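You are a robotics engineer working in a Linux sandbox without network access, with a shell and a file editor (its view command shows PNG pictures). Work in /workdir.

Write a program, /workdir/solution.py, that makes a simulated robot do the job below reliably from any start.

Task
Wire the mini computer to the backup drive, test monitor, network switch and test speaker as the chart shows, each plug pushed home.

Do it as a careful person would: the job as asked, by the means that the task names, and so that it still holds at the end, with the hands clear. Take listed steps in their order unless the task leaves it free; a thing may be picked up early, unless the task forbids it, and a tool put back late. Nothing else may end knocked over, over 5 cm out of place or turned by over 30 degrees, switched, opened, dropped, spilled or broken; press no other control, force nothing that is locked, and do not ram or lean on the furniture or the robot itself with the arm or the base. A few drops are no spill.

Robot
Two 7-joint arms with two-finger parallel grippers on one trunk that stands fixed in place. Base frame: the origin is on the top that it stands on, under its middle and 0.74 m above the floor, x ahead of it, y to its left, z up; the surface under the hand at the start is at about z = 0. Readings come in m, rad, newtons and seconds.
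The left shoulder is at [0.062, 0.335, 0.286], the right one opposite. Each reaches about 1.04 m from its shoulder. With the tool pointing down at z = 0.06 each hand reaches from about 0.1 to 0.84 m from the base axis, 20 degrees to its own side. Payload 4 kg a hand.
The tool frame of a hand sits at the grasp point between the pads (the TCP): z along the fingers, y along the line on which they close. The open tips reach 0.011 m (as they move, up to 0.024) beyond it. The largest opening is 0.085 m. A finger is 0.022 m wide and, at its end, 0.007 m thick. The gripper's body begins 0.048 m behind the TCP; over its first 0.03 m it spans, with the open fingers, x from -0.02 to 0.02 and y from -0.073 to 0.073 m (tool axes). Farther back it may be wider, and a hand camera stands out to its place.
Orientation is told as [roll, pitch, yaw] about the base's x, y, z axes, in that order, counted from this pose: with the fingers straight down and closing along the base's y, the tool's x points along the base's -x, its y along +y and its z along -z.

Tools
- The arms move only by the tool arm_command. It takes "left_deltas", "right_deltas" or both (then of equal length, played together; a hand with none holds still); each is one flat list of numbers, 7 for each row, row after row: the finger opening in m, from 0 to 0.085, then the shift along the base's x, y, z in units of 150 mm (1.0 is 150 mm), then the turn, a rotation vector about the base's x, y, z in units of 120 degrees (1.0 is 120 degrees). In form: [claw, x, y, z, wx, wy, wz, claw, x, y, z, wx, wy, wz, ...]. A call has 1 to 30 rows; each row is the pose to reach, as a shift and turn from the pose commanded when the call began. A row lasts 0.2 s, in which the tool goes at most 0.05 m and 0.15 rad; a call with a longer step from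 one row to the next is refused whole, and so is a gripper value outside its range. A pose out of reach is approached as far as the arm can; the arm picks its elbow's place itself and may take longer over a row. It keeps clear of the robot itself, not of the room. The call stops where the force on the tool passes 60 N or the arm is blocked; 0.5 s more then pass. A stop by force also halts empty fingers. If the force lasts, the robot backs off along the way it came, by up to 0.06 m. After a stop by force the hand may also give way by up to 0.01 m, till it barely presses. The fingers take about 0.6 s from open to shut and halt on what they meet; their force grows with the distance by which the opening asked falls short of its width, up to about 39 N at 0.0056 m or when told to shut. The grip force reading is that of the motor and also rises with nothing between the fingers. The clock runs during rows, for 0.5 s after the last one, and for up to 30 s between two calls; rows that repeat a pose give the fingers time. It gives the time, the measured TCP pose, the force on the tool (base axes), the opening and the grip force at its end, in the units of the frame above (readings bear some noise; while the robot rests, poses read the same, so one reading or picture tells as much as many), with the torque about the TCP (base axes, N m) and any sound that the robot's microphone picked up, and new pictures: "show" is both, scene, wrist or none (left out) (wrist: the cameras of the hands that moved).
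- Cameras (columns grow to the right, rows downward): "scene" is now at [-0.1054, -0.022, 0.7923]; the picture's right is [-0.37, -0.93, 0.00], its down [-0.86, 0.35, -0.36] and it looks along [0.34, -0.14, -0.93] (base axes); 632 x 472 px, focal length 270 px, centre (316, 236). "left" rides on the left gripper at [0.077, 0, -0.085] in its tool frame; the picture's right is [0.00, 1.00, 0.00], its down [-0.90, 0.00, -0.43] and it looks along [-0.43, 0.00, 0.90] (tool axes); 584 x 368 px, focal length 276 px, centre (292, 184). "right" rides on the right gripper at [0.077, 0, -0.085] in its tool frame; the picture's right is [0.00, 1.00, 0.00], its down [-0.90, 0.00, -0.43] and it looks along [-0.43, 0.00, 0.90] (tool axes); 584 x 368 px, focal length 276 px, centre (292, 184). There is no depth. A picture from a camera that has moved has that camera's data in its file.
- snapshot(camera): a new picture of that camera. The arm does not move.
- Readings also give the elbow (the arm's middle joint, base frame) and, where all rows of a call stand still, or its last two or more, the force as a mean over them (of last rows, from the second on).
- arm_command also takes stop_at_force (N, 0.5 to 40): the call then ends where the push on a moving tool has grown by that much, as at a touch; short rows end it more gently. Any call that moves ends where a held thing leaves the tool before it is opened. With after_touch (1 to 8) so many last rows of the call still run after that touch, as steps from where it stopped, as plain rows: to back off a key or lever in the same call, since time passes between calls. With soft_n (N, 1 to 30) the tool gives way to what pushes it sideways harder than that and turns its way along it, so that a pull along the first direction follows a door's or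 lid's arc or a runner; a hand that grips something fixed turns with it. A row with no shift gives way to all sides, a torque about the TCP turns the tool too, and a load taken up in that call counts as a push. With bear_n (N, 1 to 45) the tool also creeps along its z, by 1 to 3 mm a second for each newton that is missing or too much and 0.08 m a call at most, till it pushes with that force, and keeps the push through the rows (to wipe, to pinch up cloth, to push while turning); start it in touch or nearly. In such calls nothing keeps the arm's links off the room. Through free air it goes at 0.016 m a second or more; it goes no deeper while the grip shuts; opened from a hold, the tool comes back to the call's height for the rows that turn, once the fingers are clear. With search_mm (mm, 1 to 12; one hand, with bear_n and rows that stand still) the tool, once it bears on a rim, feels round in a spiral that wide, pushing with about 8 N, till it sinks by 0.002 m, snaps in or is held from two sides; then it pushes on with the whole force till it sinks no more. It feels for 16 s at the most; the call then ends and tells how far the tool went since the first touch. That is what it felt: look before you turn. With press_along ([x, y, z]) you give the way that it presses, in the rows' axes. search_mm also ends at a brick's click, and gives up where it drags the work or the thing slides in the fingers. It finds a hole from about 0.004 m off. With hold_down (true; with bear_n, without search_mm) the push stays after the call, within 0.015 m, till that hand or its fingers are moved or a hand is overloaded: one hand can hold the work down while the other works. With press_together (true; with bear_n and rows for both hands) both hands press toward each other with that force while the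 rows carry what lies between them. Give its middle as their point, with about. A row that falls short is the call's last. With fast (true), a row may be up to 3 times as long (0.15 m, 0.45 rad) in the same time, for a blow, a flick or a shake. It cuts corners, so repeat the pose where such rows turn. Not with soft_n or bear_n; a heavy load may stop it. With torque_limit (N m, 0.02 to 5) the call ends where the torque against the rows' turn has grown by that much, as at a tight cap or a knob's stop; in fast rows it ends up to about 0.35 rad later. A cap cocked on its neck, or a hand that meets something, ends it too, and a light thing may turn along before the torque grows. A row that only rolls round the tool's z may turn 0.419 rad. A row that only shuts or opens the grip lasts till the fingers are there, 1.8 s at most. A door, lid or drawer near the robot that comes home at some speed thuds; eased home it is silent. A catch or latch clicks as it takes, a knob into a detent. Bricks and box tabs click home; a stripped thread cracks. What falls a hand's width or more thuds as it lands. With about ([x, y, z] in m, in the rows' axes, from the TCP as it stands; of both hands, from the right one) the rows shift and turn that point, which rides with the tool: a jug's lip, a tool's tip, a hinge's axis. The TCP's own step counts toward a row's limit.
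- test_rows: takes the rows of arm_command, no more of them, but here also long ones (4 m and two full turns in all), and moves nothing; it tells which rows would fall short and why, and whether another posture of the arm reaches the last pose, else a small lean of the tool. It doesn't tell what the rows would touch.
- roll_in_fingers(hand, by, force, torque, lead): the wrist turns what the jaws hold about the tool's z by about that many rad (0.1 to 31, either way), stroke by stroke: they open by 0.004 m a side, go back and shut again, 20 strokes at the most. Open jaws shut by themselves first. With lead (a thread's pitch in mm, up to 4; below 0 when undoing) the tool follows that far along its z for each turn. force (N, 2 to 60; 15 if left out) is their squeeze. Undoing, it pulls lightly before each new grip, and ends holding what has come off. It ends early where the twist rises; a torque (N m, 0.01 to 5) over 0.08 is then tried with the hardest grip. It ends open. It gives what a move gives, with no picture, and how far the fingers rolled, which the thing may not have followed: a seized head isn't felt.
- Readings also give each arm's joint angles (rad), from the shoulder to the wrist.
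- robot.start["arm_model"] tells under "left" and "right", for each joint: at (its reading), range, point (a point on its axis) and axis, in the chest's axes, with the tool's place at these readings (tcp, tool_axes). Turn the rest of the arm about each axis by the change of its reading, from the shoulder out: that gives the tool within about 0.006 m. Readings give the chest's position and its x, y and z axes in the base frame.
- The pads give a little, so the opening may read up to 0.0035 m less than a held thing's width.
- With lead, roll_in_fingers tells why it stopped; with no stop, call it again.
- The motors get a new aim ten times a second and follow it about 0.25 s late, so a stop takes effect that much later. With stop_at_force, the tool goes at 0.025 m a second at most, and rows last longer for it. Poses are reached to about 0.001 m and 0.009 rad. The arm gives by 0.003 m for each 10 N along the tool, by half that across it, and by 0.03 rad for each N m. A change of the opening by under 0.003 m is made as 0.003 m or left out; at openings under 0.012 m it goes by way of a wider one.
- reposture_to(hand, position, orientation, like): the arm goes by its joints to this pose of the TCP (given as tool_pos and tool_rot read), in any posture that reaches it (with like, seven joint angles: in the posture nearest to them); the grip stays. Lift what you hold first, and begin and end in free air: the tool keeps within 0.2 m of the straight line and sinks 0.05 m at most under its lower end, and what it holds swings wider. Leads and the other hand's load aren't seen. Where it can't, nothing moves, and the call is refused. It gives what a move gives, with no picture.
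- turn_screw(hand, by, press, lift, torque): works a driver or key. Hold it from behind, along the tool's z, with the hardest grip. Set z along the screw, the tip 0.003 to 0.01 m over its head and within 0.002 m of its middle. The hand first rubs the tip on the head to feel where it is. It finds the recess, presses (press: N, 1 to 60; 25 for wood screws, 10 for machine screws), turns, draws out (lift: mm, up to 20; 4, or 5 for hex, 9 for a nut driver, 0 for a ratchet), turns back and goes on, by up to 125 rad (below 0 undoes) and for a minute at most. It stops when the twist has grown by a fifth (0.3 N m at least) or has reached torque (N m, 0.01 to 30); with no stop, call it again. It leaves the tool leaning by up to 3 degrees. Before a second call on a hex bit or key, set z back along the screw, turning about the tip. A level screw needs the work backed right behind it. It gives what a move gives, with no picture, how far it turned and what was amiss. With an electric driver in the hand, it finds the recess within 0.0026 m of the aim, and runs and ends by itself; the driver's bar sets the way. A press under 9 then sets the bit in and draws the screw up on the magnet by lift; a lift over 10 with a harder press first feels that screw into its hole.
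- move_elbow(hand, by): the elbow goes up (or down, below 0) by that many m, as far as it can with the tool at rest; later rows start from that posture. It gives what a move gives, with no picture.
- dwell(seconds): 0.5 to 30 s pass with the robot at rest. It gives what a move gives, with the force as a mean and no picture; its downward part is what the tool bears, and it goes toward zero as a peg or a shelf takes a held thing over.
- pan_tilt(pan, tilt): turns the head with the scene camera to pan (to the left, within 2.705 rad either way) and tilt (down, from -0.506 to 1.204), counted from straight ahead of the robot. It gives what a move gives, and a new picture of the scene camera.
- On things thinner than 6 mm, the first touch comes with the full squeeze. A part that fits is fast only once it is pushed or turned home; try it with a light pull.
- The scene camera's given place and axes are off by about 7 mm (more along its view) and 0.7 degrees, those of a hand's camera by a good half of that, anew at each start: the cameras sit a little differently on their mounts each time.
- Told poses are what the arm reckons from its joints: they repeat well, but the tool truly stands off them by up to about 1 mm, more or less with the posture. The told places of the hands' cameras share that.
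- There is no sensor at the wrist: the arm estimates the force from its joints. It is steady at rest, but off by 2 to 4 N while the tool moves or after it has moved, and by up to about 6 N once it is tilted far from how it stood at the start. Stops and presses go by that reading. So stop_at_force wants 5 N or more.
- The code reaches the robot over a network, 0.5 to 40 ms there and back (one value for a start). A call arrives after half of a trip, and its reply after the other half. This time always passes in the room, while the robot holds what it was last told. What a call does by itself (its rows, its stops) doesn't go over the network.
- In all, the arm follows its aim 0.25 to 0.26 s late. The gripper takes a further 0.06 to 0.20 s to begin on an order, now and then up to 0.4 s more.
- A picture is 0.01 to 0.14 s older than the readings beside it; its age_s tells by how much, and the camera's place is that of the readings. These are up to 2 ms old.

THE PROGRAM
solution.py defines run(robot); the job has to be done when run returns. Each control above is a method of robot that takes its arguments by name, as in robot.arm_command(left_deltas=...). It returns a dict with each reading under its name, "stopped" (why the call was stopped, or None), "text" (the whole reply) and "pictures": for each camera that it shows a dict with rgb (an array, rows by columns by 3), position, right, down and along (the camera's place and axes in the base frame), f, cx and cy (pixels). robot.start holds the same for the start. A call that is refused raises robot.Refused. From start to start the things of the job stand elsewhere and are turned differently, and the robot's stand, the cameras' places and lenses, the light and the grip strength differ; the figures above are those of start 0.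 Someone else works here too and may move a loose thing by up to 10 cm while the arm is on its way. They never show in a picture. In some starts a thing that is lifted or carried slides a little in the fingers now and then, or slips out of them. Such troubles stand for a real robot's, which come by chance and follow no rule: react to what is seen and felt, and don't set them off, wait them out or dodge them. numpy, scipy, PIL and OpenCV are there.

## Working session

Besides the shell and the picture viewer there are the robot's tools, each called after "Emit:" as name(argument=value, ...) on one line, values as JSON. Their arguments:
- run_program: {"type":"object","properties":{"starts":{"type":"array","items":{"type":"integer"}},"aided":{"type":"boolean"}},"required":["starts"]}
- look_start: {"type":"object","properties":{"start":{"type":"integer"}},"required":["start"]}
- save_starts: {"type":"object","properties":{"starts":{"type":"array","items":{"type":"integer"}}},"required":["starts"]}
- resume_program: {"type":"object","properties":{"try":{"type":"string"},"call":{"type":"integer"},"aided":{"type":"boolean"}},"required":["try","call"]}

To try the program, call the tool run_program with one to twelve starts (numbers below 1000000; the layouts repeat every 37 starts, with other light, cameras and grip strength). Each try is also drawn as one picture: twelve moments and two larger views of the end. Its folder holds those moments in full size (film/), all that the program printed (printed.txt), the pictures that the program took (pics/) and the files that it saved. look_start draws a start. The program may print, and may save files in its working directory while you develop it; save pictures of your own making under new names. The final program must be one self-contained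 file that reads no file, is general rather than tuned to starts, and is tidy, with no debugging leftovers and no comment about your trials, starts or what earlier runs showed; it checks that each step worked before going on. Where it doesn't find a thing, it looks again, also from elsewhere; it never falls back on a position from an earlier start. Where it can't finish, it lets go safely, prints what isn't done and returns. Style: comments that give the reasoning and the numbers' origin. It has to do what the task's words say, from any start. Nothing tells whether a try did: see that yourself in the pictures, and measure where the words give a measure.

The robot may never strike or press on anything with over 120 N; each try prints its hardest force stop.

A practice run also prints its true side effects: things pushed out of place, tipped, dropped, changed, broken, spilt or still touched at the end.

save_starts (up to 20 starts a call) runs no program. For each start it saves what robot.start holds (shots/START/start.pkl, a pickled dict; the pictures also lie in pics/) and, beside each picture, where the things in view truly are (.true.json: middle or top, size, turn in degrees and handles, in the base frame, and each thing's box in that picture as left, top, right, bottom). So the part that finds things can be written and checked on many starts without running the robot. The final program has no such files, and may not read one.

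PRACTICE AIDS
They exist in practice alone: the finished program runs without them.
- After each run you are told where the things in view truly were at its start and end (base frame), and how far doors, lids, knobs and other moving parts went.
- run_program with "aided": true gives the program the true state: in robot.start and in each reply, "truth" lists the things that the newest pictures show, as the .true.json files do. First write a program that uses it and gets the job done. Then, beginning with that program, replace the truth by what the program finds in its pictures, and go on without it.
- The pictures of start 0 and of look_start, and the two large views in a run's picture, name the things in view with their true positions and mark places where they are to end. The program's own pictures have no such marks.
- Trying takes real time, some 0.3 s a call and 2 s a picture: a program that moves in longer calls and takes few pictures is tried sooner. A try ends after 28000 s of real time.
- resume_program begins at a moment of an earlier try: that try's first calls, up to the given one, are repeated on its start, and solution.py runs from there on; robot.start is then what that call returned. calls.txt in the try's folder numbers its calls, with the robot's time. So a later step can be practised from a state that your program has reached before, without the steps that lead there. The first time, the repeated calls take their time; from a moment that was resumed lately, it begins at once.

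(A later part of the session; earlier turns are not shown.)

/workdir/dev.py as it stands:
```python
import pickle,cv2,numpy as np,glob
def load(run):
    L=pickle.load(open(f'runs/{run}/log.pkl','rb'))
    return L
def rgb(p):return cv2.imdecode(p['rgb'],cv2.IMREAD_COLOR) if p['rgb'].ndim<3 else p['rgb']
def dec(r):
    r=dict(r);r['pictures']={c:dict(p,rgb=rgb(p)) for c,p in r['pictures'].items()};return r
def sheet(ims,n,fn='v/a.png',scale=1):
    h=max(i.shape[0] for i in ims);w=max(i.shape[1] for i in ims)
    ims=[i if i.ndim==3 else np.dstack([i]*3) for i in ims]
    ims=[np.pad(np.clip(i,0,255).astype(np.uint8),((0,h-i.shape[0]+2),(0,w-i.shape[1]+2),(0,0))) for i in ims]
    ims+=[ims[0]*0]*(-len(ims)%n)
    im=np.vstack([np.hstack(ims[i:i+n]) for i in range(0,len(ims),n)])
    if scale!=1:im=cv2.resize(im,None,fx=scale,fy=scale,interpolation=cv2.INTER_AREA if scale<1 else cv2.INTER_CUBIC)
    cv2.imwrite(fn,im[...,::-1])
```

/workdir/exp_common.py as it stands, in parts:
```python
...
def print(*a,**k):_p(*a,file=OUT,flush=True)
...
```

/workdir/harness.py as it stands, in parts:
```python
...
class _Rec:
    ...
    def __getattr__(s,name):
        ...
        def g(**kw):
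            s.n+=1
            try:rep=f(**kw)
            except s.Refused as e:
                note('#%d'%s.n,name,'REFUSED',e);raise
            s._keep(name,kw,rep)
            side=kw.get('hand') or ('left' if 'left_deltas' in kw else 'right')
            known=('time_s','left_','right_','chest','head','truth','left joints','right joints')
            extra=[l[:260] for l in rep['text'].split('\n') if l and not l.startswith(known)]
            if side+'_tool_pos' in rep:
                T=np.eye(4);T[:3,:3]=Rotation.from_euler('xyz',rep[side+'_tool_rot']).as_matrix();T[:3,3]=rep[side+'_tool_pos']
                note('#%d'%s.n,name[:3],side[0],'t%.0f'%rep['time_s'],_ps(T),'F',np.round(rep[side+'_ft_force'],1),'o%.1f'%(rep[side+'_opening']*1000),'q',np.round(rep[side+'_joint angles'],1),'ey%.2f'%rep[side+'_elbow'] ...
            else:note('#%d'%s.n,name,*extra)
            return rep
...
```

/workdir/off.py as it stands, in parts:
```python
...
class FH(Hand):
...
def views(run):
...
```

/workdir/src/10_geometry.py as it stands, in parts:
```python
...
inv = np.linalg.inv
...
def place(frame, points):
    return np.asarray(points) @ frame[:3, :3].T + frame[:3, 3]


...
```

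Emit:
run_program(starts=[0], aided=true)

```text
start 0: the program ran to its end; ended at 604 s after 337 calls; force stops 1, the hardest at 68 N; side effects: none; picture: runs/009_start0/film.png
truly, at the start (base frame, m): white usb lead middle [0.235, 0.106, 0.003]; white plug middle [0.256, 0.016, 0.006], turned -127.0 degrees; white plug middle [0.328, 0.112, 0.006], turned -127.0 degrees; red video lead middle [0.185, 0.13, 0.003]; red plug middle [0.314, -0.01, 0.006], turned -83.0 degrees; red plug middle [0.273, 0.3, 0.006], turned -83.0 degrees; yellow network lead middle [0.201, -0.213, 0.003]; yellow plug middle [0.285, -0.155, 0.007], turned -99.0 degrees; yellow plug middle [0.264, -0.293, 0.007], turned -99.0 degrees; green audio lead middle [0.2, -0.273, 0.003]; green plug middle [0.29, -0.092, 0.006], turned -83.0 degrees; green plug middle [0.332, -0.426, 0.006], turned -83.0 degrees; test speaker middle [0.447, -0.402, 0.075], turned -101.0 degrees; backup drive middle [0.454, 0.125, 0.055], turned -94.0 degrees; network switch middle [0.428, -0.254, 0.031], turned -91.0 degrees; mini computer middle [0.446, -0.052, 0.032], turned -93.0 degrees
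truly, at the end (base frame, m): white usb lead middle [0.314, 0.075, 0.032]; white plug middle [0.384, 0.013, 0.036], turned -94.0 degrees; white plug middle [0.386, 0.129, 0.036], turned -94.0 degrees; red video lead middle [0.264, 0.129, 0.015]; red plug middle [0.381, -0.026, 0.036], turned -94.0 degrees; red plug middle [0.366, 0.29, 0.036], turned -84.0 degrees; yellow network lead middle [0.295, -0.199, 0.031]; yellow plug middle [0.375, -0.136, 0.036], turned -95.0 degrees; yellow plug middle [0.365, -0.272, 0.036], turned -92.0 degrees; green audio lead middle [0.267, -0.219, 0.015]; green plug middle [0.381, -0.066, 0.036], turned -95.0 degrees; green plug middle [0.382, -0.395, 0.036], turned -100.0 degrees; test monitor middle [0.437, 0.297, 0.101], turned -84.0 degrees; graphics card middle [0.436, -0.697, 0.04], turned -90.0 degrees; backup drive middle [0.457, 0.125, 0.055], turned -94.0 degrees; test speaker middle [0.453, -0.405, 0.075], turned -98.0 degrees
seated 8
```

View /workdir/runs/009_start0/film.png

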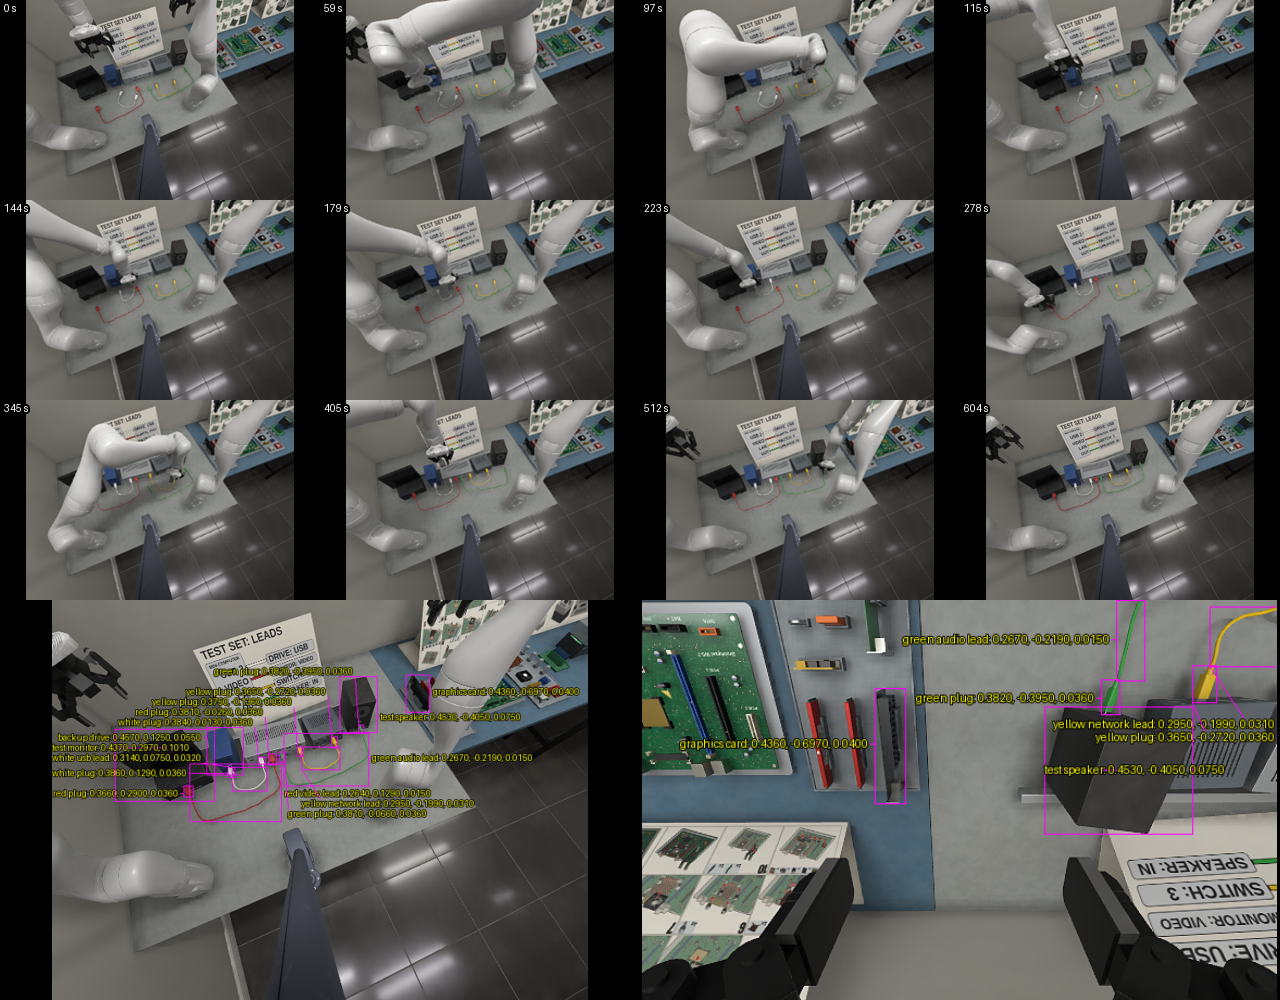

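```bash
cd /workdir; grep -v '^#' runs/009_start0/out.txt | grep -v SCAN | cut -c1-330; grep '^#' runs/009_start0/out.txt | grep -i -E 'stop|reach|block' | cut -c1-400
```

```text
DEV {'drive': '(393.8 129.5 0.0 | y-3.4 l-0.0 r0.0)', 'monitor': '(372.7 290.1 0.0 | y6.1 l-0.0 r0.0)', 'computer': '(385.0 -48.6 0.0 | y-3.1 l-0.0 r0.0)', 'switch': '(368.6 -253.1 0.0 | y-1.1 l-0.0 r0.0)', 'speaker': '(388.2 -391.3 0.0 | y-9.9 l-0.0 r0.0)'}
PLAN End(device='computer', label='USB 2') left ('white', 5, 0.02, 0.001, 0.007, False) (265.4 8.5 5.5 | y-37.2 l-0.0 r0.0) -> (388.4 13.3 36.0 | y-3.1 l-0.0 r0.0) 0
HELD (-0.3 0.0 0.0 | y-0.0 l-0.0 r0.0)
FRONT End(device='computer', label='USB 2') (0.9 -0.5 0.0 | y-0.2 l-0.0 r0.0) 0.805573 0.5895935
PROF End(device='computer', label='USB 2') -9.1:1 -8.3:2 -7.8:5 -6.8:7 -6.8:10 -6.2:14 -5.3:15 -5.2:18 -5.1:21 -2.3:22 -2.2:25 [-2.2  0.1  0.2] [-25.   4.   7.]
SETBACK End(device='computer', label='USB 2') blocked
PLAN End(device='computer', label='USB 2') left ('white', 5, 0.02, 0.0052, 0.0035, False) (346.5 14.2 5.5 | y-4.3 l-0.0 r0.0) -> (389.5 12.8 36.0 | y-3.3 l-0.0 r0.0) 0
HELD (0.2 0.0 -1.2 | y-0.0 l-0.0 r0.0)
FRONT End(device='computer', label='USB 2') (1.2 0.2 0.0 | y-0.5 l-0.0 r0.0) 0.8024027 0.6030508
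PROF End(device='computer', label='USB 2') -9.2:1 -8.8:4 -8.1:6 -7.1:7 -6.7:9 -6.8:11 -5.4:12 -5.3:14 -5.4:17 -5.1:20 -1.4:21 -1.3:23 3.1:18S [ 3.1  0.7 -0. ] [-18.   0.   7.]
PLAN End(device='drive', label='USB') left ('white', 5, 0.02, 0.001, 0.007, False) (367.3 133.7 5.5 | y2.8 l-0.0 r0.0) -> (393.8 129.5 36.0 | y-3.4 l-0.0 r0.0) 0
HELD (0.0 0.0 0.3 | y-0.0 l-0.0 r0.0)
FRONT End(device='drive', label='USB') (0.1 -0.5 0.0 | y0.2 l-0.0 r0.0) 0.93520993 0.4180805
PROF End(device='drive', label='USB') -9.5:-2 -7.9:-0 -6.5:3 -5.6:3 -5.2:6 -4.1:6 -3.5:9 -1.5:9 0.1:11S 0.1:15 2.7:12 [ 2.7 -0.2 -0. ] [-12.  -1.   3.]
PLAN End(device='computer', label='VIDEO') left ('red', 5, 0.02, 0.001, 0.007, False) (325.0 -11.9 6.0 | y6.0 l-0.0 r0.0) -> (388.6 -27.0 36.0 | y-3.9 l-0.0 r0.0) 0
HELD (0.1 0.0 0.5 | y-0.0 l-0.0 r0.0)
FRONT End(device='computer', label='VIDEO') (2.2 1.0 0.0 | y-0.8 l-0.0 r0.0) 0.68495286 0.3719359
PROF End(device='computer', label='VIDEO') -8.8:1 -7.8:4 -6.9:5 -6.3:7 -5.4:10 -5.0:10 -4.7:12 -3.7:12 -3.5:16 0.5:16S 0.5:19 0.6:22 0.5:26 [ 0.5 -0.3  0.1] [-26.   4.   5.]
PLAN End(device='monitor', label='VIDEO') left ('red', -10, 0.02, 0.001, 0.007, False) (284.3 301.4 6.0 | y8.8 l-0.0 r0.0) -> (372.7 290.1 36.0 | y6.1 l-0.0 r0.0) 0
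HELD (-0.1 0.0 0.1 | y-0.0 l0.0 r0.0)
FRONT End(device='monitor', label='VIDEO') (0.2 -0.1 0.0 | y-0.1 l-0.0 r0.0) 0.82127345 0.2641807
PROF End(device='monitor', label='VIDEO') -9.0:1 -7.9:4 -7.0:6 -6.4:8 -5.6:11 -5.1:15 -4.6:15 -4.1:17 0.4:13S 0.4:17 0.4:18 0.4:22 4.4:20 [ 4.4  0.5 -0. ] [-20.   1.   3.]
PLAN End(device='computer', label='LAN') left ('yellow', 5, 0.02, 0.001, 0.007, False) (294.2 -156.1 6.5 | y-8.7 l-0.0 r0.0) -> (382.3 -135.8 36.0 | y-4.7 l-0.0 r0.0) 0
HELD (-0.1 0.0 0.1 | y-0.0 l-0.0 r0.0)
FRONT End(device='computer', label='LAN') (0.2 -0.3 0.0 | y-0.3 l-0.0 r0.0) 0.45965585 0.6221854
PROF End(device='computer', label='LAN') -13.1:-1 -11.1:-2 -9.7:-2 -9.1:1 -7.6:2 -5.7:3 -5.7:5 -4.9:7 -4.1:9 -3.9:12 -2.8:15 -0.4:12S 0.9:15 0.9:18 2.1:18 [ 2.1 -0.5 -0.3] [-18.   4.   7.]
PLAN End(device='switch', label='3') left ('yellow', 5, 0.02, 0.001, 0.007, False) (278.1 -296.6 6.5 | y-41.7 l-0.0 r0.0) -> (368.3 -269.0 36.0 | y-1.1 l-0.0 r0.0) 0
HELD (-0.2 0.0 0.0 | y-0.0 l-0.0 r0.0)
FRONT End(device='switch', label='3') (-0.6 0.5 0.0 | y-0.5 l-0.0 r0.0) 0.7604565 0.18224752
PROF End(device='switch', label='3') -12.6:-0 -11.0:1 -9.6:2 -9.2:3 -8.1:5 -6.2:6 -5.4:7 -5.0:10 -4.4:10 -2.5:10 -1.8:11 0.4:10 5.5:7 [ 5.5 -3.1 -0.1] [-7. -1.  0.]
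PLAN End(device='computer', label='OUT') left ('green', 5, 0.02, 0.001, 0.007, False) (298.4 -91.1 5.5 | y7.3 l-0.0 r0.0) -> (388.0 -66.3 36.0 | y-4.9 l-0.0 r0.0) 0
HELD (-0.2 0.0 0.3 | y-0.0 l-0.0 r0.0)
FRONT End(device='computer', label='OUT') (0.7 -0.3 0.0 | y0.7 l-0.0 r0.0) 0.4078796 0.29772583
PROF End(device='computer', label='OUT') -13.6:0 -12.1:1 -10.6:4 -9.8:5 -8.1:7 -6.6:5 -5.9:6 -5.1:9 -4.7:12 -3.7:14 -1.4:13 0.3:15S 0.3:18 0.4:21 0.3:24 0.3:27 [ 0.3 -0.3  0.2] [-27.   2.   8.]
PLAN End(device='speaker', label='IN') right ('green', 0, 0.006, 0.001, 0.007, False) (339.8 -426.3 5.5 | y-13.5 l-0.0 r0.0) -> (325.0 -411.3 5.5 | y-35.0 l-0.0 r0.0) 0
SETBACK End(device='speaker', label='IN') the right arm was stopped on its way
PLAN End(device='speaker', label='IN') right ('green', 0, 0.015, 0.001, 0.007, False) (340.3 -426.1 5.5 | y-13.3 l-0.0 r0.0) -> (325.0 -411.3 5.5 | y-35.0 l-0.0 r0.0) 0
HELD (0.6 0.0 -0.3 | y-0.0 l-0.0 r0.0)
PLAN End(device='speaker', label='IN') left ('green', 20, 0.02, 0.001, 0.007, False) (326.3 -407.9 5.5 | y-20.5 l-0.0 r0.0) -> (388.2 -391.3 36.0 | y-9.9 l0.0 r-15.0) 0
HELD (-0.4 0.0 -0.7 | y-0.0 l-0.0 r0.0)
FRONT End(device='speaker', label='IN') (-0.6 0.1 0.0 | y-0.1 l-0.0 r0.0) 0.84260136 0.15634428
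PROF End(device='speaker', label='IN') -13.6:1 -11.6:3 -11.0:3 -10.3:6 -9.2:9 -8.7:10 -6.4:8 -5.7:11 -5.4:12 -2.6:12 -1.9:14 0.7:12 0.8:15 1.7:15 1.8:16 2.0:19 3.5:19 [ 3.5 -4.8  0.6] [-19.   1.   6.]
cpu 62
#271 arm r t448 (342.4 -427.1 62.3 | y-13.5 l5.8 r0.6) F [ 0.9 -0.3  0.3] o25.5 q [-0.9  0.6 -0.8  2.4  1.1  0.4  2.2] ey-0.51  stops so far: 1, the hardest at 68 N stopped in row 2 (right hand): the force on the tool passed its limit at 68 N (the readings are from after the stop); the commanded pose is now the measured one
#272 arm r t450 (342.2 -427.3 62.8 | y-13.5 l5.2 r0.5) F [0.3 1.7 0.5] o19.5 q [-0.9  0.6 -0.8  2.4  1.   0.5  2.2] ey-0.52  stops so far: 1, the hardest at 68 N
#273 arm r t450 (342.9 -426.9 112.2 | y-13.4 l5.1 r0.4) F [ 0.8  0.7 -1.6] o19.5 q [-1.1  0.5 -1.   2.3  0.8  0.6  2.4] ey-0.51  stops so far: 1, the hardest at 68 N
#274 arm r t452 (336.1 -343.9 270.2 | y-13.5 l5.2 r0.4) F [ 1.4  0.6 -0.6] o19.5 q [-1.7  0.3 -1.9  2.1  0.3  1.1  2.6] ey-0.42  stops so far: 1, the hardest at 68 N
#275 rep r t468 (326.4 -370.5 270.3 | y0.1 l-14.9 r15.0) F [-0.8  2.1 -1.7] o19.5 q [-0.1  0.2  0.3  1.8 -0.2  1.5 -2.7] ey-0.34  stops so far: 1, the hardest at 68 N
#276 arm r t470 (329.0 -464.8 157.9 | y-0.2 l-14.9 r14.8) F [-1.1  1.5 -0.5] o85.2 q [-0.3  0.5  0.4  1.9 -0.2  1.2 -2.3] ey-0.38 PIC stops so far: 1, the hardest at 68 N
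#277 arm r t486 (325.5 -370.2 270.3 | y-0.1 l-14.9 r14.7) F [-0.2  0.9 -1.2] o85.2 q [-0.   0.2  0.4  1.8 -0.2  1.5 -2.7] ey-0.34  stops so far: 1, the hardest at 68 N
#278 rep r t502 (323.5 -340.8 269.7 | y-13.4 l-0.1 r-0.0) F [ 1.   1.6 -1.5] o85.2 q [-1.6  0.3 -1.8  2.   0.3  1.2  2.6] ey-0.44  stops so far: 1, the hardest at 68 N
#279 arm r t504 (325.4 -421.9 84.8 | y-13.4 l-0.3 r0.0) F [1.1 1.2 0.6] o24.9 q [-1.1  0.6 -1.   2.3  0.8  0.7  2.3] ey-0.53 PIC stops so far: 1, the hardest at 68 N
#280 arm r t505 (325.2 -423.0 44.9 | y-13.4 l-0.3 r0.0) F [0.9 1.4 0.5] o24.9 q [-0.9  0.7 -0.8  2.4  1.   0.5  2.2] ey-0.54  stops so far: 1, the hardest at 68 N
#281 arm r t507 (324.9 -422.6 25.3 | y-13.4 l-0.3 r0.0) F [0.3 1.2 1.8] o24.9 q [-0.9  0.7 -0.7  2.4  1.2  0.5  2.1] ey-0.54  stops so far: 1, the hardest at 68 N
#282 arm r t508 (324.9 -422.7 25.3 | y-13.4 l-0.3 r0.0) F [0.2 1.3 1.9] o10.8 q [-0.9  0.7 -0.7  2.4  1.2  0.5  2.1] ey-0.54 PIC stops so far: 1, the hardest at 68 N
#283 arm r t510 (325.1 -422.9 95.4 | y-13.4 l-0.2 r0.0) F [ 0.5  0.1 -1.7] o10.8 q [-1.1  0.6 -1.   2.3  0.8  0.7  2.4] ey-0.53 PIC stops so far: 1, the hardest at 68 N
#284 arm r t511 (311.9 -402.7 35.3 | y-34.9 l0.1 r0.0) F [1.5 0.  0.3] o10.8 q [-0.7  0.6 -0.6  2.4  1.1  0.4  1.7] ey-0.49  stops so far: 1, the hardest at 68 N
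#285 arm r t512 (312.5 -402.3 25.8 | y-34.9 l-0.0 r0.0) F [-0.7  1.   0.1] o10.8 q [-0.7  0.6 -0.5  2.4  1.1  0.3  1.7] ey-0.49  stops so far: 1, the hardest at 68 N
#286 arm r t514 (312.5 -402.2 25.9 | y-34.9 l-0.0 r0.0) F [-0.8  0.9  0.3] o18.9 q [-0.7  0.6 -0.5  2.4  1.1  0.3  1.7] ey-0.49  stops so far: 1, the hardest at 68 N
#287 arm r t514 (312.4 -401.8 76.3 | y-34.9 l0.2 r0.0) F [ 0.3  0.4 -0.6] o18.9 q [-0.9  0.5 -0.8  2.4  0.8  0.5  2. ] ey-0.49  stops so far: 1, the hardest at 68 N
#288 arm r t516 (314.6 -326.8 269.6 | y-35.0 l0.1 r-0.1) F [ 1.7  0.2 -1.3] o18.9 q [-1.7  0.2 -1.9  2.   0.2  1.2  2.3] ey-0.40  stops so far: 1, the hardest at 68 N
#289 rep r t521 (317.7 -296.8 269.6 | y0.1 l-15.0 r-15.1) F [ 0.5  0.7 -1.8] o18.9 q [-0.3  0.2 -0.7  1.8  0.3  1.5  2.6] ey-0.36  stops so far: 1, the hardest at 68 N
#290 arm r t523 (315.7 -360.5 157.3 | y-0.1 l-14.9 r-14.8) F [ 1.2  1.1 -0.7] o85.2 q [-0.3  0.4 -0.6  2.1  0.4  1.1  2.6] ey-0.39 PIC stops so far: 1, the hardest at 68 N
#291 arm r t526 (316.8 -297.6 270.2 | y-0.1 l-14.7 r-14.8) F [ 0.1  0.4 -1.9] o85.2 q [-0.3  0.2 -0.7  1.8  0.3  1.5  2.6] ey-0.36  stops so far: 1, the hardest at 68 N
#292 rep r t542 (400.3 -600.4 379.8 | y0.1 l-0.1 r0.3) F [ 0.9  1.3 -0.6] o85.2 q [-0.6  0.3  0.1  1.3 -0.   1.6 -2.4] ey-0.41  stops so far: 1, the hardest at 68 N
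#293 rep l t545 (306.0 -234.4 270.3 | y-20.5 l20.1 r-0.1) F [-1.2  0.7 -0.3] o18.9 q [ 1.3  0.6 -0.   1.2  0.3  1.2  2.1] ey0.10  stops so far: 1, the hardest at 68 N
#294 arm l t548 (300.7 -398.4 85.9 | y-20.5 l20.1 r-0.2) F [1.9 0.1 0.4] o24.9 q [ 1.4  1.2 -0.   0.5  0.3  1.2  2. ] ey-0.06 PIC stops so far: 1, the hardest at 68 N
#295 arm l t549 (301.2 -399.7 46.4 | y-19.9 l20.1 r-0.2) F [0.  2.3 1.3] o24.9 q [ 1.4  1.3 -0.   0.5  0.3  1.2  2. ] ey-0.06  stops so far: 1, the hardest at 68 N
#296 arm l t550 (301.2 -398.4 26.3 | y-19.9 l20.0 r-0.1) F [-1.6 -1.1  0.5] o24.9 q [ 1.4  1.3 -0.   0.6  0.3  1.1  2. ] ey-0.06  stops so far: 1, the hardest at 68 N
#297 arm l t552 (301.6 -398.8 26.6 | y-19.8 l20.1 r0.0) F [-0.2  0.9  3. ] o10.8 q [ 1.4  1.3 -0.   0.6  0.3  1.1  2. ] ey-0.06 PIC stops so far: 1, the hardest at 68 N
#298 arm l t553 (300.7 -398.6 94.9 | y-19.9 l19.9 r-0.1) F [ 0.6 -0.8 -1. ] o10.8 q [ 1.4  1.2 -0.   0.5  0.3  1.3  2. ] ey-0.06 PIC stops so far: 1, the hardest at 68 N
#299 arm l t555 (333.1 -376.6 55.5 | y-9.9 l20.0 r-15.0) F [-0.1  2.7 -0.1] o10.8 q [1.3 1.1 0.  1.  0.3 0.7 1.8] ey-0.02 PIC stops so far: 1, the hardest at 68 N
#300 arm l t556 (346.2 -378.3 56.5 | y-9.9 l20.0 r-15.0) F [ 0.9  0.9 -2.1] o10.8 q [1.3 1.1 0.  1.  0.3 0.7 1.8] ey-0.02 PIC stops so far: 1, the hardest at 68 N
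#301 arm l t557 (348.5 -378.5 56.5 | y-9.9 l20.0 r-15.0) F [-0.4  0.5 -0.1] o10.8 q [1.3 1.1 0.  1.  0.3 0.7 1.8] ey-0.02  stops so far: 1, the hardest at 68 N
#302 arm l t558 (350.4 -379.2 56.3 | y-9.9 l20.0 r-15.0) F [-1.9  1.   0.5] o10.8 q [1.3 1.1 0.  1.  0.3 0.7 1.8] ey-0.02  stops so far: 1, the hardest at 68 N
#303 arm l t559 (351.0 -379.1 56.8 | y-10.1 l20.0 r-15.1) F [-2.3  0.8 -0.2] o10.8 q [1.3 1.1 0.  1.  0.3 0.7 1.8] ey-0.02  stops so far: 1, the hardest at 68 N
#304 arm l t559 (351.7 -379.6 56.7 | y-9.9 l19.9 r-15.0) F [-4.9  0.9 -0.2] o10.8 q [1.3 1.1 0.  1.  0.3 0.7 1.8] ey-0.02  stops so far: 1, the hardest at 68 N
#305 arm l t560 (352.8 -379.9 56.8 | y-9.9 l19.8 r-14.9) F [-8.1  3.3  0.2] o10.8 q [1.3 1.1 0.  1.  0.3 0.7 1.9] ey-0.02  stops so far: 1, the hardest at 68 N
#306 arm l t561 (353.3 -379.9 56.9 | y-10.0 l19.7 r-14.9) F [-8.4  3.3  0.8] o10.8 q [1.3 1.1 0.  1.  0.3 0.7 1.9] ey-0.02  stops so far: 1, the hardest at 68 N
#307 arm l t562 (355.6 -380.3 56.9 | y-10.0 l19.7 r-14.9) F [-7.1  1.9 -0.3] o10.8 q [1.3 1.1 0.  1.  0.3 0.7 1.9] ey-0.02  stops so far: 1, the hardest at 68 N
#308 arm l t562 (356.4 -380.3 57.0 | y-9.9 l19.6 r-14.8) F [-9.4  3.2  0.9] o10.8 q [1.3 1.1 0.  1.  0.3 0.7 1.9] ey-0.02  stops so far: 1, the hardest at 68 N
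#309 arm l t563 (356.7 -380.5 57.0 | y-9.8 l19.5 r-14.7) F [-10.8   3.8   2.2] o10.8 q [1.2 1.1 0.  0.9 0.3 0.7 1.9] ey-0.02  stops so far: 1, the hardest at 68 N
#310 arm l t564 (359.4 -381.5 56.9 | y-10.0 l19.5 r-15.0) F [-10.8   3.    1.1] o11.1 q [1.2 1.1 0.  0.9 0.3 0.7 1.9] ey-0.02  stops so far: 1, the hardest at 68 N
#311 arm l t564 (360.0 -381.8 56.9 | y-10.0 l19.5 r-14.8) F [-13.    4.2   0.6] o11.1 q [1.2 1.1 0.  0.9 0.3 0.7 1.9] ey-0.02  stops so far: 1, the hardest at 68 N
#312 arm l t565 (362.5 -382.4 56.9 | y-10.2 l19.6 r-15.0) F [-10.8   1.4   0.8] o11.1 q [1.2 1.1 0.  0.9 0.3 0.7 1.9] ey-0.02  stops so far: 1, the hardest at 68 N
#313 arm l t566 (362.6 -382.7 57.0 | y-10.1 l19.4 r-15.0) F [-13.4   3.7   2.7] o11.1 q [1.2 1.1 0.  0.9 0.3 0.7 1.9] ey-0.02  stops so far: 1, the hardest at 68 N
#314 arm l t566 (363.3 -384.2 57.1 | y-10.2 l19.4 r-15.0) F [-13.5   4.1   3.4] o11.1 q [ 1.2  1.1 -0.   0.9  0.3  0.7  1.9] ey-0.02  stops so far: 1, the hardest at 68 N
#315 arm l t567 (363.4 -384.4 57.2 | y-10.2 l19.2 r-15.0) F [-14.9   5.5   3.9] o11.1 q [ 1.2  1.1 -0.   0.9  0.3  0.7  1.9] ey-0.02  stops so far: 1, the hardest at 68 N
#316 arm l t568 (363.6 -384.4 57.2 | y-10.2 l19.2 r-15.0) F [-17.4   6.9   5.5] o11.1 q [ 1.2  1.1 -0.   0.9  0.3  0.7  1.9] ey-0.02  stops so far: 1, the hardest at 68 N
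#317 arm l t569 (364.9 -386.2 57.4 | y-10.3 l19.1 r-15.1) F [-17.7   5.6   4.3] o11.1 q [ 1.2  1.1 -0.   0.9  0.3  0.8  1.9] ey-0.02  stops so far: 1, the hardest at 68 N
#318 arm l t570 (365.0 -385.9 57.4 | y-10.3 l19.1 r-15.3) F [-1.2 -0.8 -1.2] o11.1 q [ 1.2  1.1 -0.   0.9  0.3  0.7  1.9] ey-0.02 PIC stops so far: 1, the hardest at 68 N
#319 arm l t571 (365.2 -385.2 57.4 | y-10.3 l19.1 r-15.3) F [ 1.  -0.6 -0.7] o18.9 q [ 1.2  1.1 -0.   0.9  0.3  0.7  1.9] ey-0.02  stops so far: 1, the hardest at 68 N
#320 arm l t572 (365.5 -384.7 106.9 | y-10.3 l19.1 r-15.3) F [ 0.7 -0.2 -0.3] o18.9 q [ 1.2  1.  -0.   0.9  0.3  0.8  1.9] ey-0.01  stops so far: 1, the hardest at 68 N
#321 arm l t574 (351.9 -224.2 270.5 | y-10.3 l19.1 r-15.4) F [-0.1  2.   0.5] o18.9 q [ 1.1  0.5 -0.1  1.4  0.2  0.9  2. ] ey0.15  stops so far: 1, the hardest at 68 N
#322 rep l t576 (344.3 13.2 270.4 | y-4.4 l10.1 r0.1) F [ 1.9  0.9 -2.1] o18.9 q [ 0.9  0.2 -0.1  1.7  0.2  1.1  2.2] ey0.26  stops so far: 1, the hardest at 68 N
#323 arm l t578 (354.9 -46.3 128.7 | y-4.3 l9.9 r0.1) F [-2.7  2.2 -0.5] o85.2 q [ 1.   0.5 -0.   1.8  0.2  0.7  2.1] ey0.16 PIC stops so far: 1, the hardest at 68 N
#324 arm l t579 (344.2 12.9 270.3 | y-4.2 l9.9 r0.1) F [-0.4  0.5 -1.3] o85.2 q [ 0.9  0.2 -0.1  1.7  0.2  1.1  2.2] ey0.26  stops so far: 1, the hardest at 68 N
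#325 rep l t581 (347.0 137.0 270.5 | y-3.3 l10.1 r0.0) F [-0.9  1.4  2.3] o85.2 q [ 0.6  0.  -0.   2.   0.1  1.   2.5] ey0.33  stops so far: 1, the hardest at 68 N
#326 arm l t583 (357.8 130.9 129.0 | y-3.4 l10.0 r0.1) F [-0.4  1.6 -0.4] o85.2 q [0.7 0.3 0.  2.2 0.2 0.5 2.4] ey0.25 PIC stops so far: 1, the hardest at 68 N
#327 arm l t584 (346.3 136.8 270.1 | y-3.3 l10.1 r0.1) F [-1.3  0.2 -0.6] o85.2 q [ 0.6  0.  -0.   2.   0.1  1.   2.5] ey0.33  stops so far: 1, the hardest at 68 N
#328 rep l t586 (332.0 245.2 269.8 | y6.1 l10.1 r-0.3) F [-1.   2.9 -0.2] o85.2 q [ 0.4 -0.1  0.   2.1  0.1  1.   2.6] ey0.35  stops so far: 1, the hardest at 68 N
#329 arm l t587 (337.5 286.2 128.7 | y6.1 l10.1 r-0.1) F [1.2 1.8 0.4] o85.2 q [0.3 0.2 0.1 2.4 0.1 0.4 2.8] ey0.32 PIC stops so far: 1, the hardest at 68 N
#330 arm l t588 (331.7 245.4 270.2 | y6.1 l10.2 r-0.1) F [-0.4 -0.3 -1.2] o85.2 q [ 0.4 -0.1  0.   2.1  0.1  1.   2.6] ey0.35  stops so far: 1, the hardest at 68 N
#331 rep l t591 (328.7 -131.7 270.0 | y-1.6 l9.9 r0.0) F [0.3 1.4 1.7] o85.2 q [ 1.1  0.5 -0.   1.3  0.2  1.2  2. ] ey0.15  stops so far: 1, the hardest at 68 N
#332 arm l t594 (332.3 -251.7 128.7 | y-1.6 l10.0 r-0.1) F [-0.3  1.   0.8] o85.2 q [ 1.2  0.9 -0.   1.1  0.2  1.1  1.9] ey0.03 PIC stops so far: 1, the hardest at 68 N
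#333 arm l t595 (328.9 -130.6 269.9 | y-1.6 l9.9 r-0.2) F [ 0.   0.1 -0.6] o85.2 q [ 1.1  0.5 -0.1  1.3  0.2  1.2  2. ] ey0.15  stops so far: 1, the hardest at 68 N
#334 rep l t597 (346.3 -207.8 269.7 | y-9.8 l9.8 r-14.9) F [-2.6  0.9 -0.3] o85.2 q [ 1.   0.5 -0.1  1.3  0.   1.   2.2] ey0.15  stops so far: 1, the hardest at 68 N
#335 arm l t599 (356.7 -361.6 124.7 | y-9.9 l9.9 r-15.0) F [-1.9  0.9  1.8] o85.2 q [ 1.2  1.  -0.   0.8  0.   1.   2.1] ey0.01 PIC stops so far: 1, the hardest at 68 N
#336 arm l t602 (345.9 -208.4 269.6 | y-9.9 l9.9 r-15.0) F [ 0.4  0.5 -0.5] o85.2 q [ 1.   0.5 -0.1  1.3  0.   1.   2.2] ey0.15  stops so far: 1, the hardest at 68 N
#337 rep l t604 (419.8 279.8 379.7 | y35.2 l-0.0 r-0.3) F [ 0.9  0.2 -0.4] o85.2 q [ 0.2  0.1  0.   1.5 -0.   1.5  2.4] ey0.33  stops so far: 1, the hardest at 68 N
```

```bash
cd /workdir; sed -i "s/known=('time_s',/known=('stops so far','time_s',/" harness.py; grep -E '^#(26[6-9]|27[01]) ' runs/009_start0/out.txt | cut -c1-200; ls runs/009_start0 runs/009_start0/film; python3 - <<'E'
from off import *
L=load('009_start0')
ims=[rgb(r['pictures']['right']) for n,name,kw,r in L if n in(270,279,282,283) and r['pictures']]
sheet(ims,2)
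print([ (n,kw) for n,name,kw,r in L if n==271])
print(L[271][3]['text'])
E
```

```text
#266 arm r t412 (329.2 -469.6 158.0 | y-0.1 l-15.1 r14.8) F [ 0.2  2.1 -0.1] o85.2 q [-0.3  0.5  0.4  1.9 -0.2  1.2 -2.3] ey-0.39 PIC
#267 arm r t428 (325.9 -373.5 270.3 | y-0.0 l-15.0 r14.8) F [ 0.6  1.1 -2.4] o85.2 q [-0.   0.2  0.4  1.8 -0.2  1.5 -2.6] ey-0.34 
#268 rep r t444 (330.3 -342.7 269.8 | y-13.7 l-0.2 r0.0) F [ 1.   0.5 -0.8] o85.2 q [-1.6  0.2 -1.7  2.   0.2  1.2  2.7] ey-0.41 
#269 arm r t446 (333.4 -424.4 85.1 | y-13.3 l0.1 r0.0) F [0.9 1.1 0. ] o25.5 q [-1.   0.6 -1.   2.3  0.8  0.7  2.4] ey-0.53 PIC
#270 arm r t447 (341.1 -426.8 63.6 | y-13.5 l4.3 r0.2) F [-1.9 -1.8 47.1] o25.5 q [-0.9  0.6 -0.8  2.4  1.   0.5  2.2] ey-0.52 
#271 arm r t448 (342.4 -427.1 62.3 | y-13.5 l5.8 r0.6) F [ 0.9 -0.3  0.3] o25.5 q [-0.9  0.6 -0.8  2.4  1.1  0.4  2.2] ey-0.51  stops so far: 1, the hardest at 68 N stopped in row 2 (right hand): the 
runs/009_start0:
calls.txt
film
film.png
log.pkl
out.txt
pics
printed.txt
solution.py

runs/009_start0/film:
00_0s.png
01_59s.png
02_97s.png
03_115s.png
04_144s.png
05_179s.png
06_223s.png
07_278s.png
08_345s.png
09_405s.png
10_512s.png
11_604s.png
[(271, {'right_deltas': [0.025, 0.0, 0.0, -0.04444444444444445, 0.0, 0.0, 0.0, 0.025, 0.0, 0.0, -0.0888888888888889, 0.0, 0.0, 0.0, 0.025, 0.0, 0.0, -0.13333333333333336, 0.0, 0.0, 0.0, 0.025, 0.0, 0.0, -0.13333333333333336, 0.0, 0.0, 6.619516912049642e-18], 'stop_at_force': 12})]
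time_s: 448.1
left_tool_pos: [0.4199, 0.2798, 0.3802]
left_tool_rot: [0.0, 0.002, 0.611]
left_ft_force: [-0.4, 1.0, -0.3]
left_wrist_torque: [-0.01, -0.09, 0.0]
left_opening: 0.0189
left_gripper_force: 0.0
left_joint angles: [0.171, 0.117, 0.044, 1.499, -0.007, 1.527, 2.403]
left_elbow: [0.1101, 0.327, 0.7042]
right_tool_pos: [0.3424, -0.4271, 0.0623]
right_tool_rot: [0.01, -0.101, -0.237]
right_ft_force: [0.9, -0.3, 0.3]
right_wrist_torque: [0.03, 0.11, 0.08]
right_opening: 0.0255
right_gripper_force: 0.0
right_joint angles: [-0.939, 0.564, -0.78, 2.391, 1.065, 0.431, 2.164]
right_elbow: [0.1849, -0.5131, 0.6441]
right joints allow a turn about the tool's z of: [6.283, -1.222]
chest position: [-0.0, 0.0, 0.2857]
chest axes: [[1.0, 0.0, 0.0], [0.0, 1.0, 0.0], [0.0, 0.0, 1.0]]
head pan, tilt: [-0.382, 1.201]
stops so far: 1, the hardest at 68 N
stopped in row 2 (right hand): the force on the tool passed its limit at 68 N (the readings are from after the stop); the commanded pose is now the measured one
```

View /workdir/v/a.png

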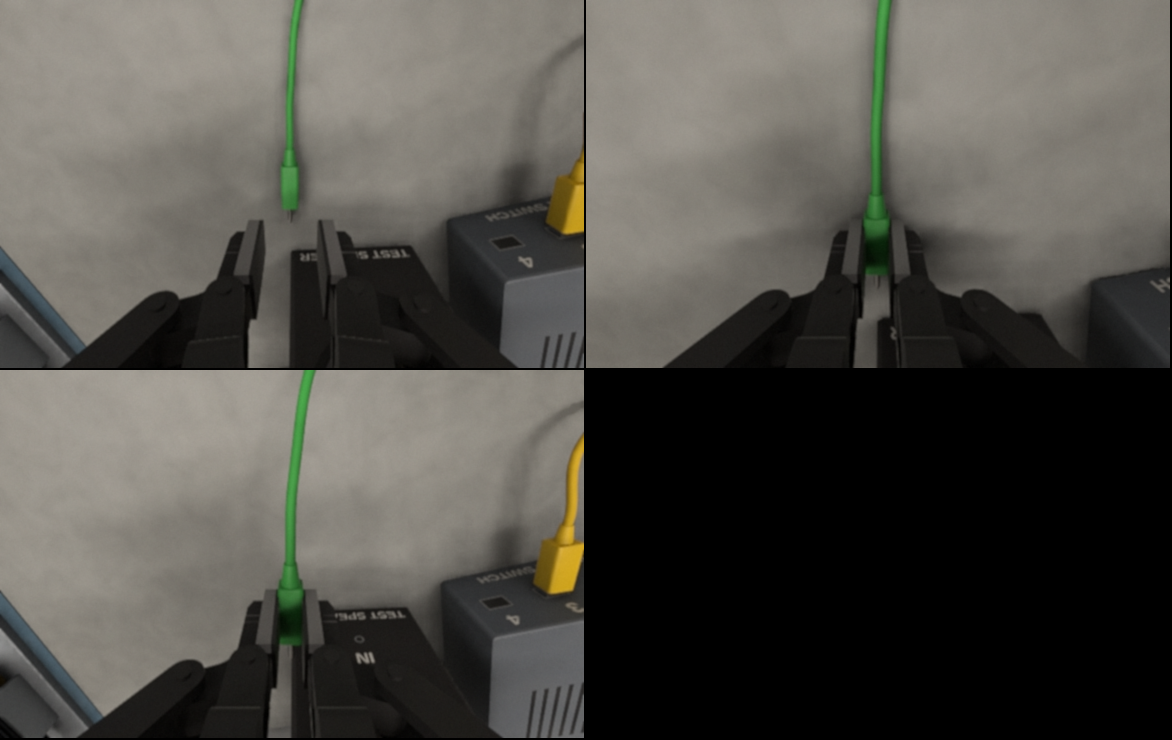

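```bash
cd /workdir; python3 - <<'E'
from off import *
L=load('009_start0')
for n in (269,270,271):
    r=L[n][3];print(r['right_ft_force'],r['right_wrist_torque'],r['right_tool_pos'],r['right_tool_rot'])
print(L[270][2])
r=L[270][3];h=FH(r,'right');F=np.array(r['right_ft_force']);T=np.array(r['right_wrist_torque'])
p=np.cross(F,T)/F.dot(F);print(p)
for z in (.15,):
    q=h.at[:3,3]+p+F/F[2]*(z-h.at[2,3]-p[2]);print(q,place(inv(h.at),q))
import json
print(json.dumps(L[0][3]['arm_model']['right'])[:1500])
E
ls runs/009_start0/film; python3 -c "
import cv2
im=cv2.imread('runs/009_start0/film/04_144s.png');print(im.shape)
ims=[cv2.imread('runs/009_start0/film/'+f) for f in ('03_115s.png','07_278s.png','10_512s.png','11_604s.png')]
import numpy as np
c=[ims[0][0:160,140:340],ims[1][150:310,20:220],ims[2][40:200,330:530],ims[3][0:160,0:200]]
cv2.imwrite('v/a.png',cv2.resize(np.vstack([np.hstack(c[:2]),np.hstack(c[2:])]),None,fx=3,fy=3,interpolation=cv2.INTER_CUBIC))"
```

```text
[0.9, 1.1, 0.0] [-0.16, 0.15, 0.02] [0.3334, -0.4244, 0.0851] [0.0, -0.002, -0.232]
[-1.9, -1.8, 47.1] [0.15, -2.05, 0.06] [0.3411, -0.4268, 0.0636] [0.003, -0.075, -0.236]
[0.9, -0.3, 0.3] [0.03, 0.11, 0.08] [0.3424, -0.4271, 0.0623] [0.01, -0.101, -0.237]
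{'right_deltas': [0.025, 0.0011964325983234345, -0.000836228263263461, -0.13333333333333336, 0.0, 0.0, -0.0005387059012828509, 0.025, 0.002392865196646869, -0.0016724565265272922, -0.2666666666666667, 0.0, 0.0, -0.001077411802565721]}
[0.043 0.003 0.002]
[ 0.381 -0.427  0.15 ] [-0.045  0.01  -0.083]
{"at": [0.50999, 0.47473, 1.11143, 1.37549, -0.42254, 1.54339, -2.57593], "range": [[-3.05433, 3.05433], [-2.19911, 2.19911], [-3.05433, 3.05433], [0.03491, 2.53073], [-3.05433, 3.05433], [-2.04204, 2.04204], [-3.05433, 3.05433]], "point": [[0.06, -0.33, -0.1283], [0.0626, -0.3347, 0.0], [0.1497, -0.2933, 0.1872], [0.2366, -0.2414, 0.3717], [0.4157, -0.348, 0.3636], [0.5052, -0.4046, 0.3608], [0.5055, -0.4045, 0.1934]], "axis": [[0.0, 0.0, 1.0], [-0.4882, 0.8727, 0.0], [-0.3989, -0.2231, -0.8894], [0.4793, 0.7761, -0.4097], [-0.8443, 0.5353, 0.0262], [0.5354, 0.8446, 0.0002], [-0.0011, 0.0004, 1.0]], "slides": [false, false, false, false, false, false, false], "tcp": [0.5056, -0.4046, 0.0513], "tool_axes": [[-1.0, -0.0006, -0.0011], [-0.0006, 1.0, -0.0004], [0.0011, -0.0004, -1.0]]}
00_0s.png
01_59s.png
02_97s.png
03_115s.png
04_144s.png
05_179s.png
06_223s.png
07_278s.png
08_345s.png
09_405s.png
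10_512s.png
11_604s.png
(400, 640, 3)
```

View /workdir/v/a.png

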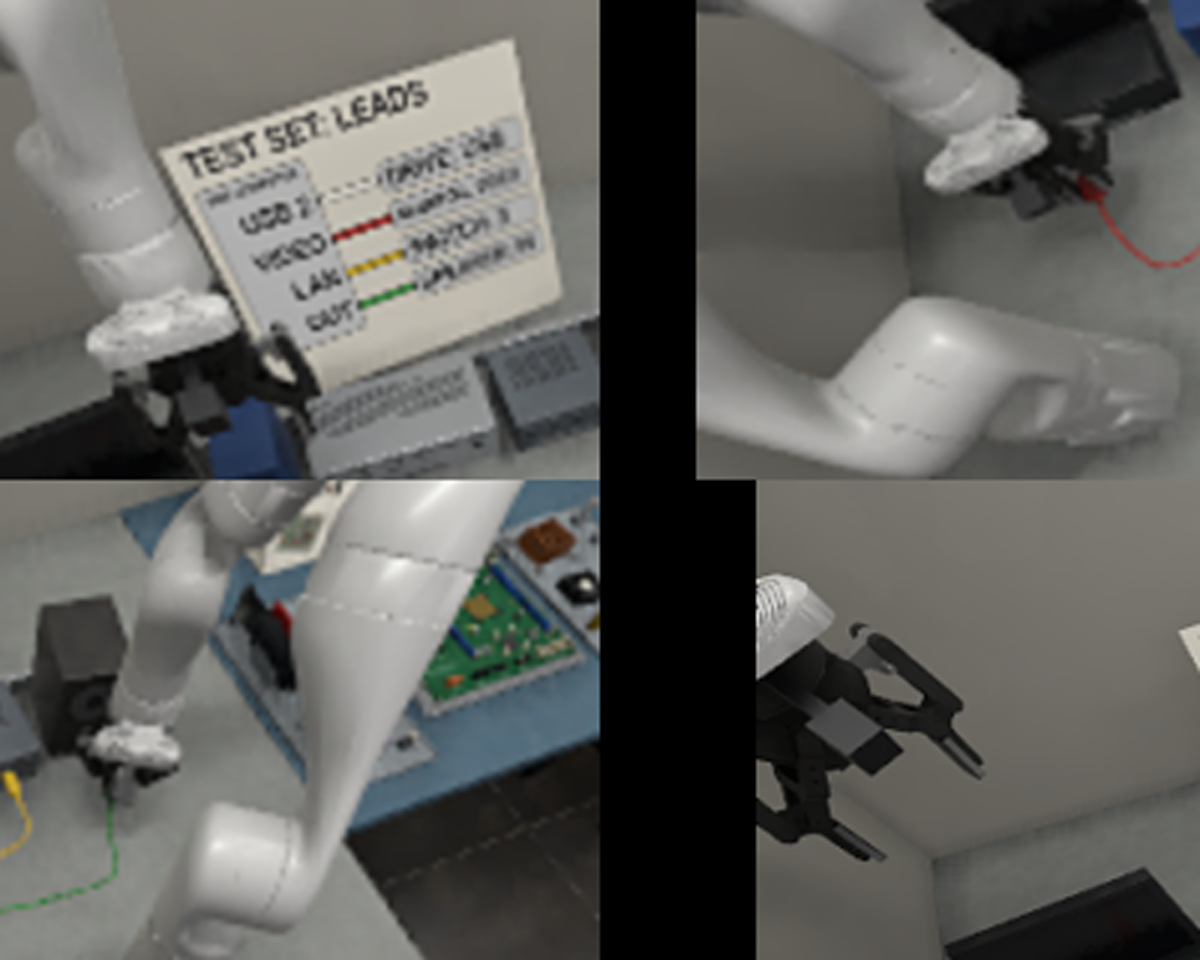

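```bash
cd /workdir; python3 - <<'E'
from off import *
V=views('009_start0')
ims=[v.rgb[60:340,130:450] for n,t,v,r in V if t=='approach']
sheet(ims[1:],4)
E
```

```text
(no output)
```

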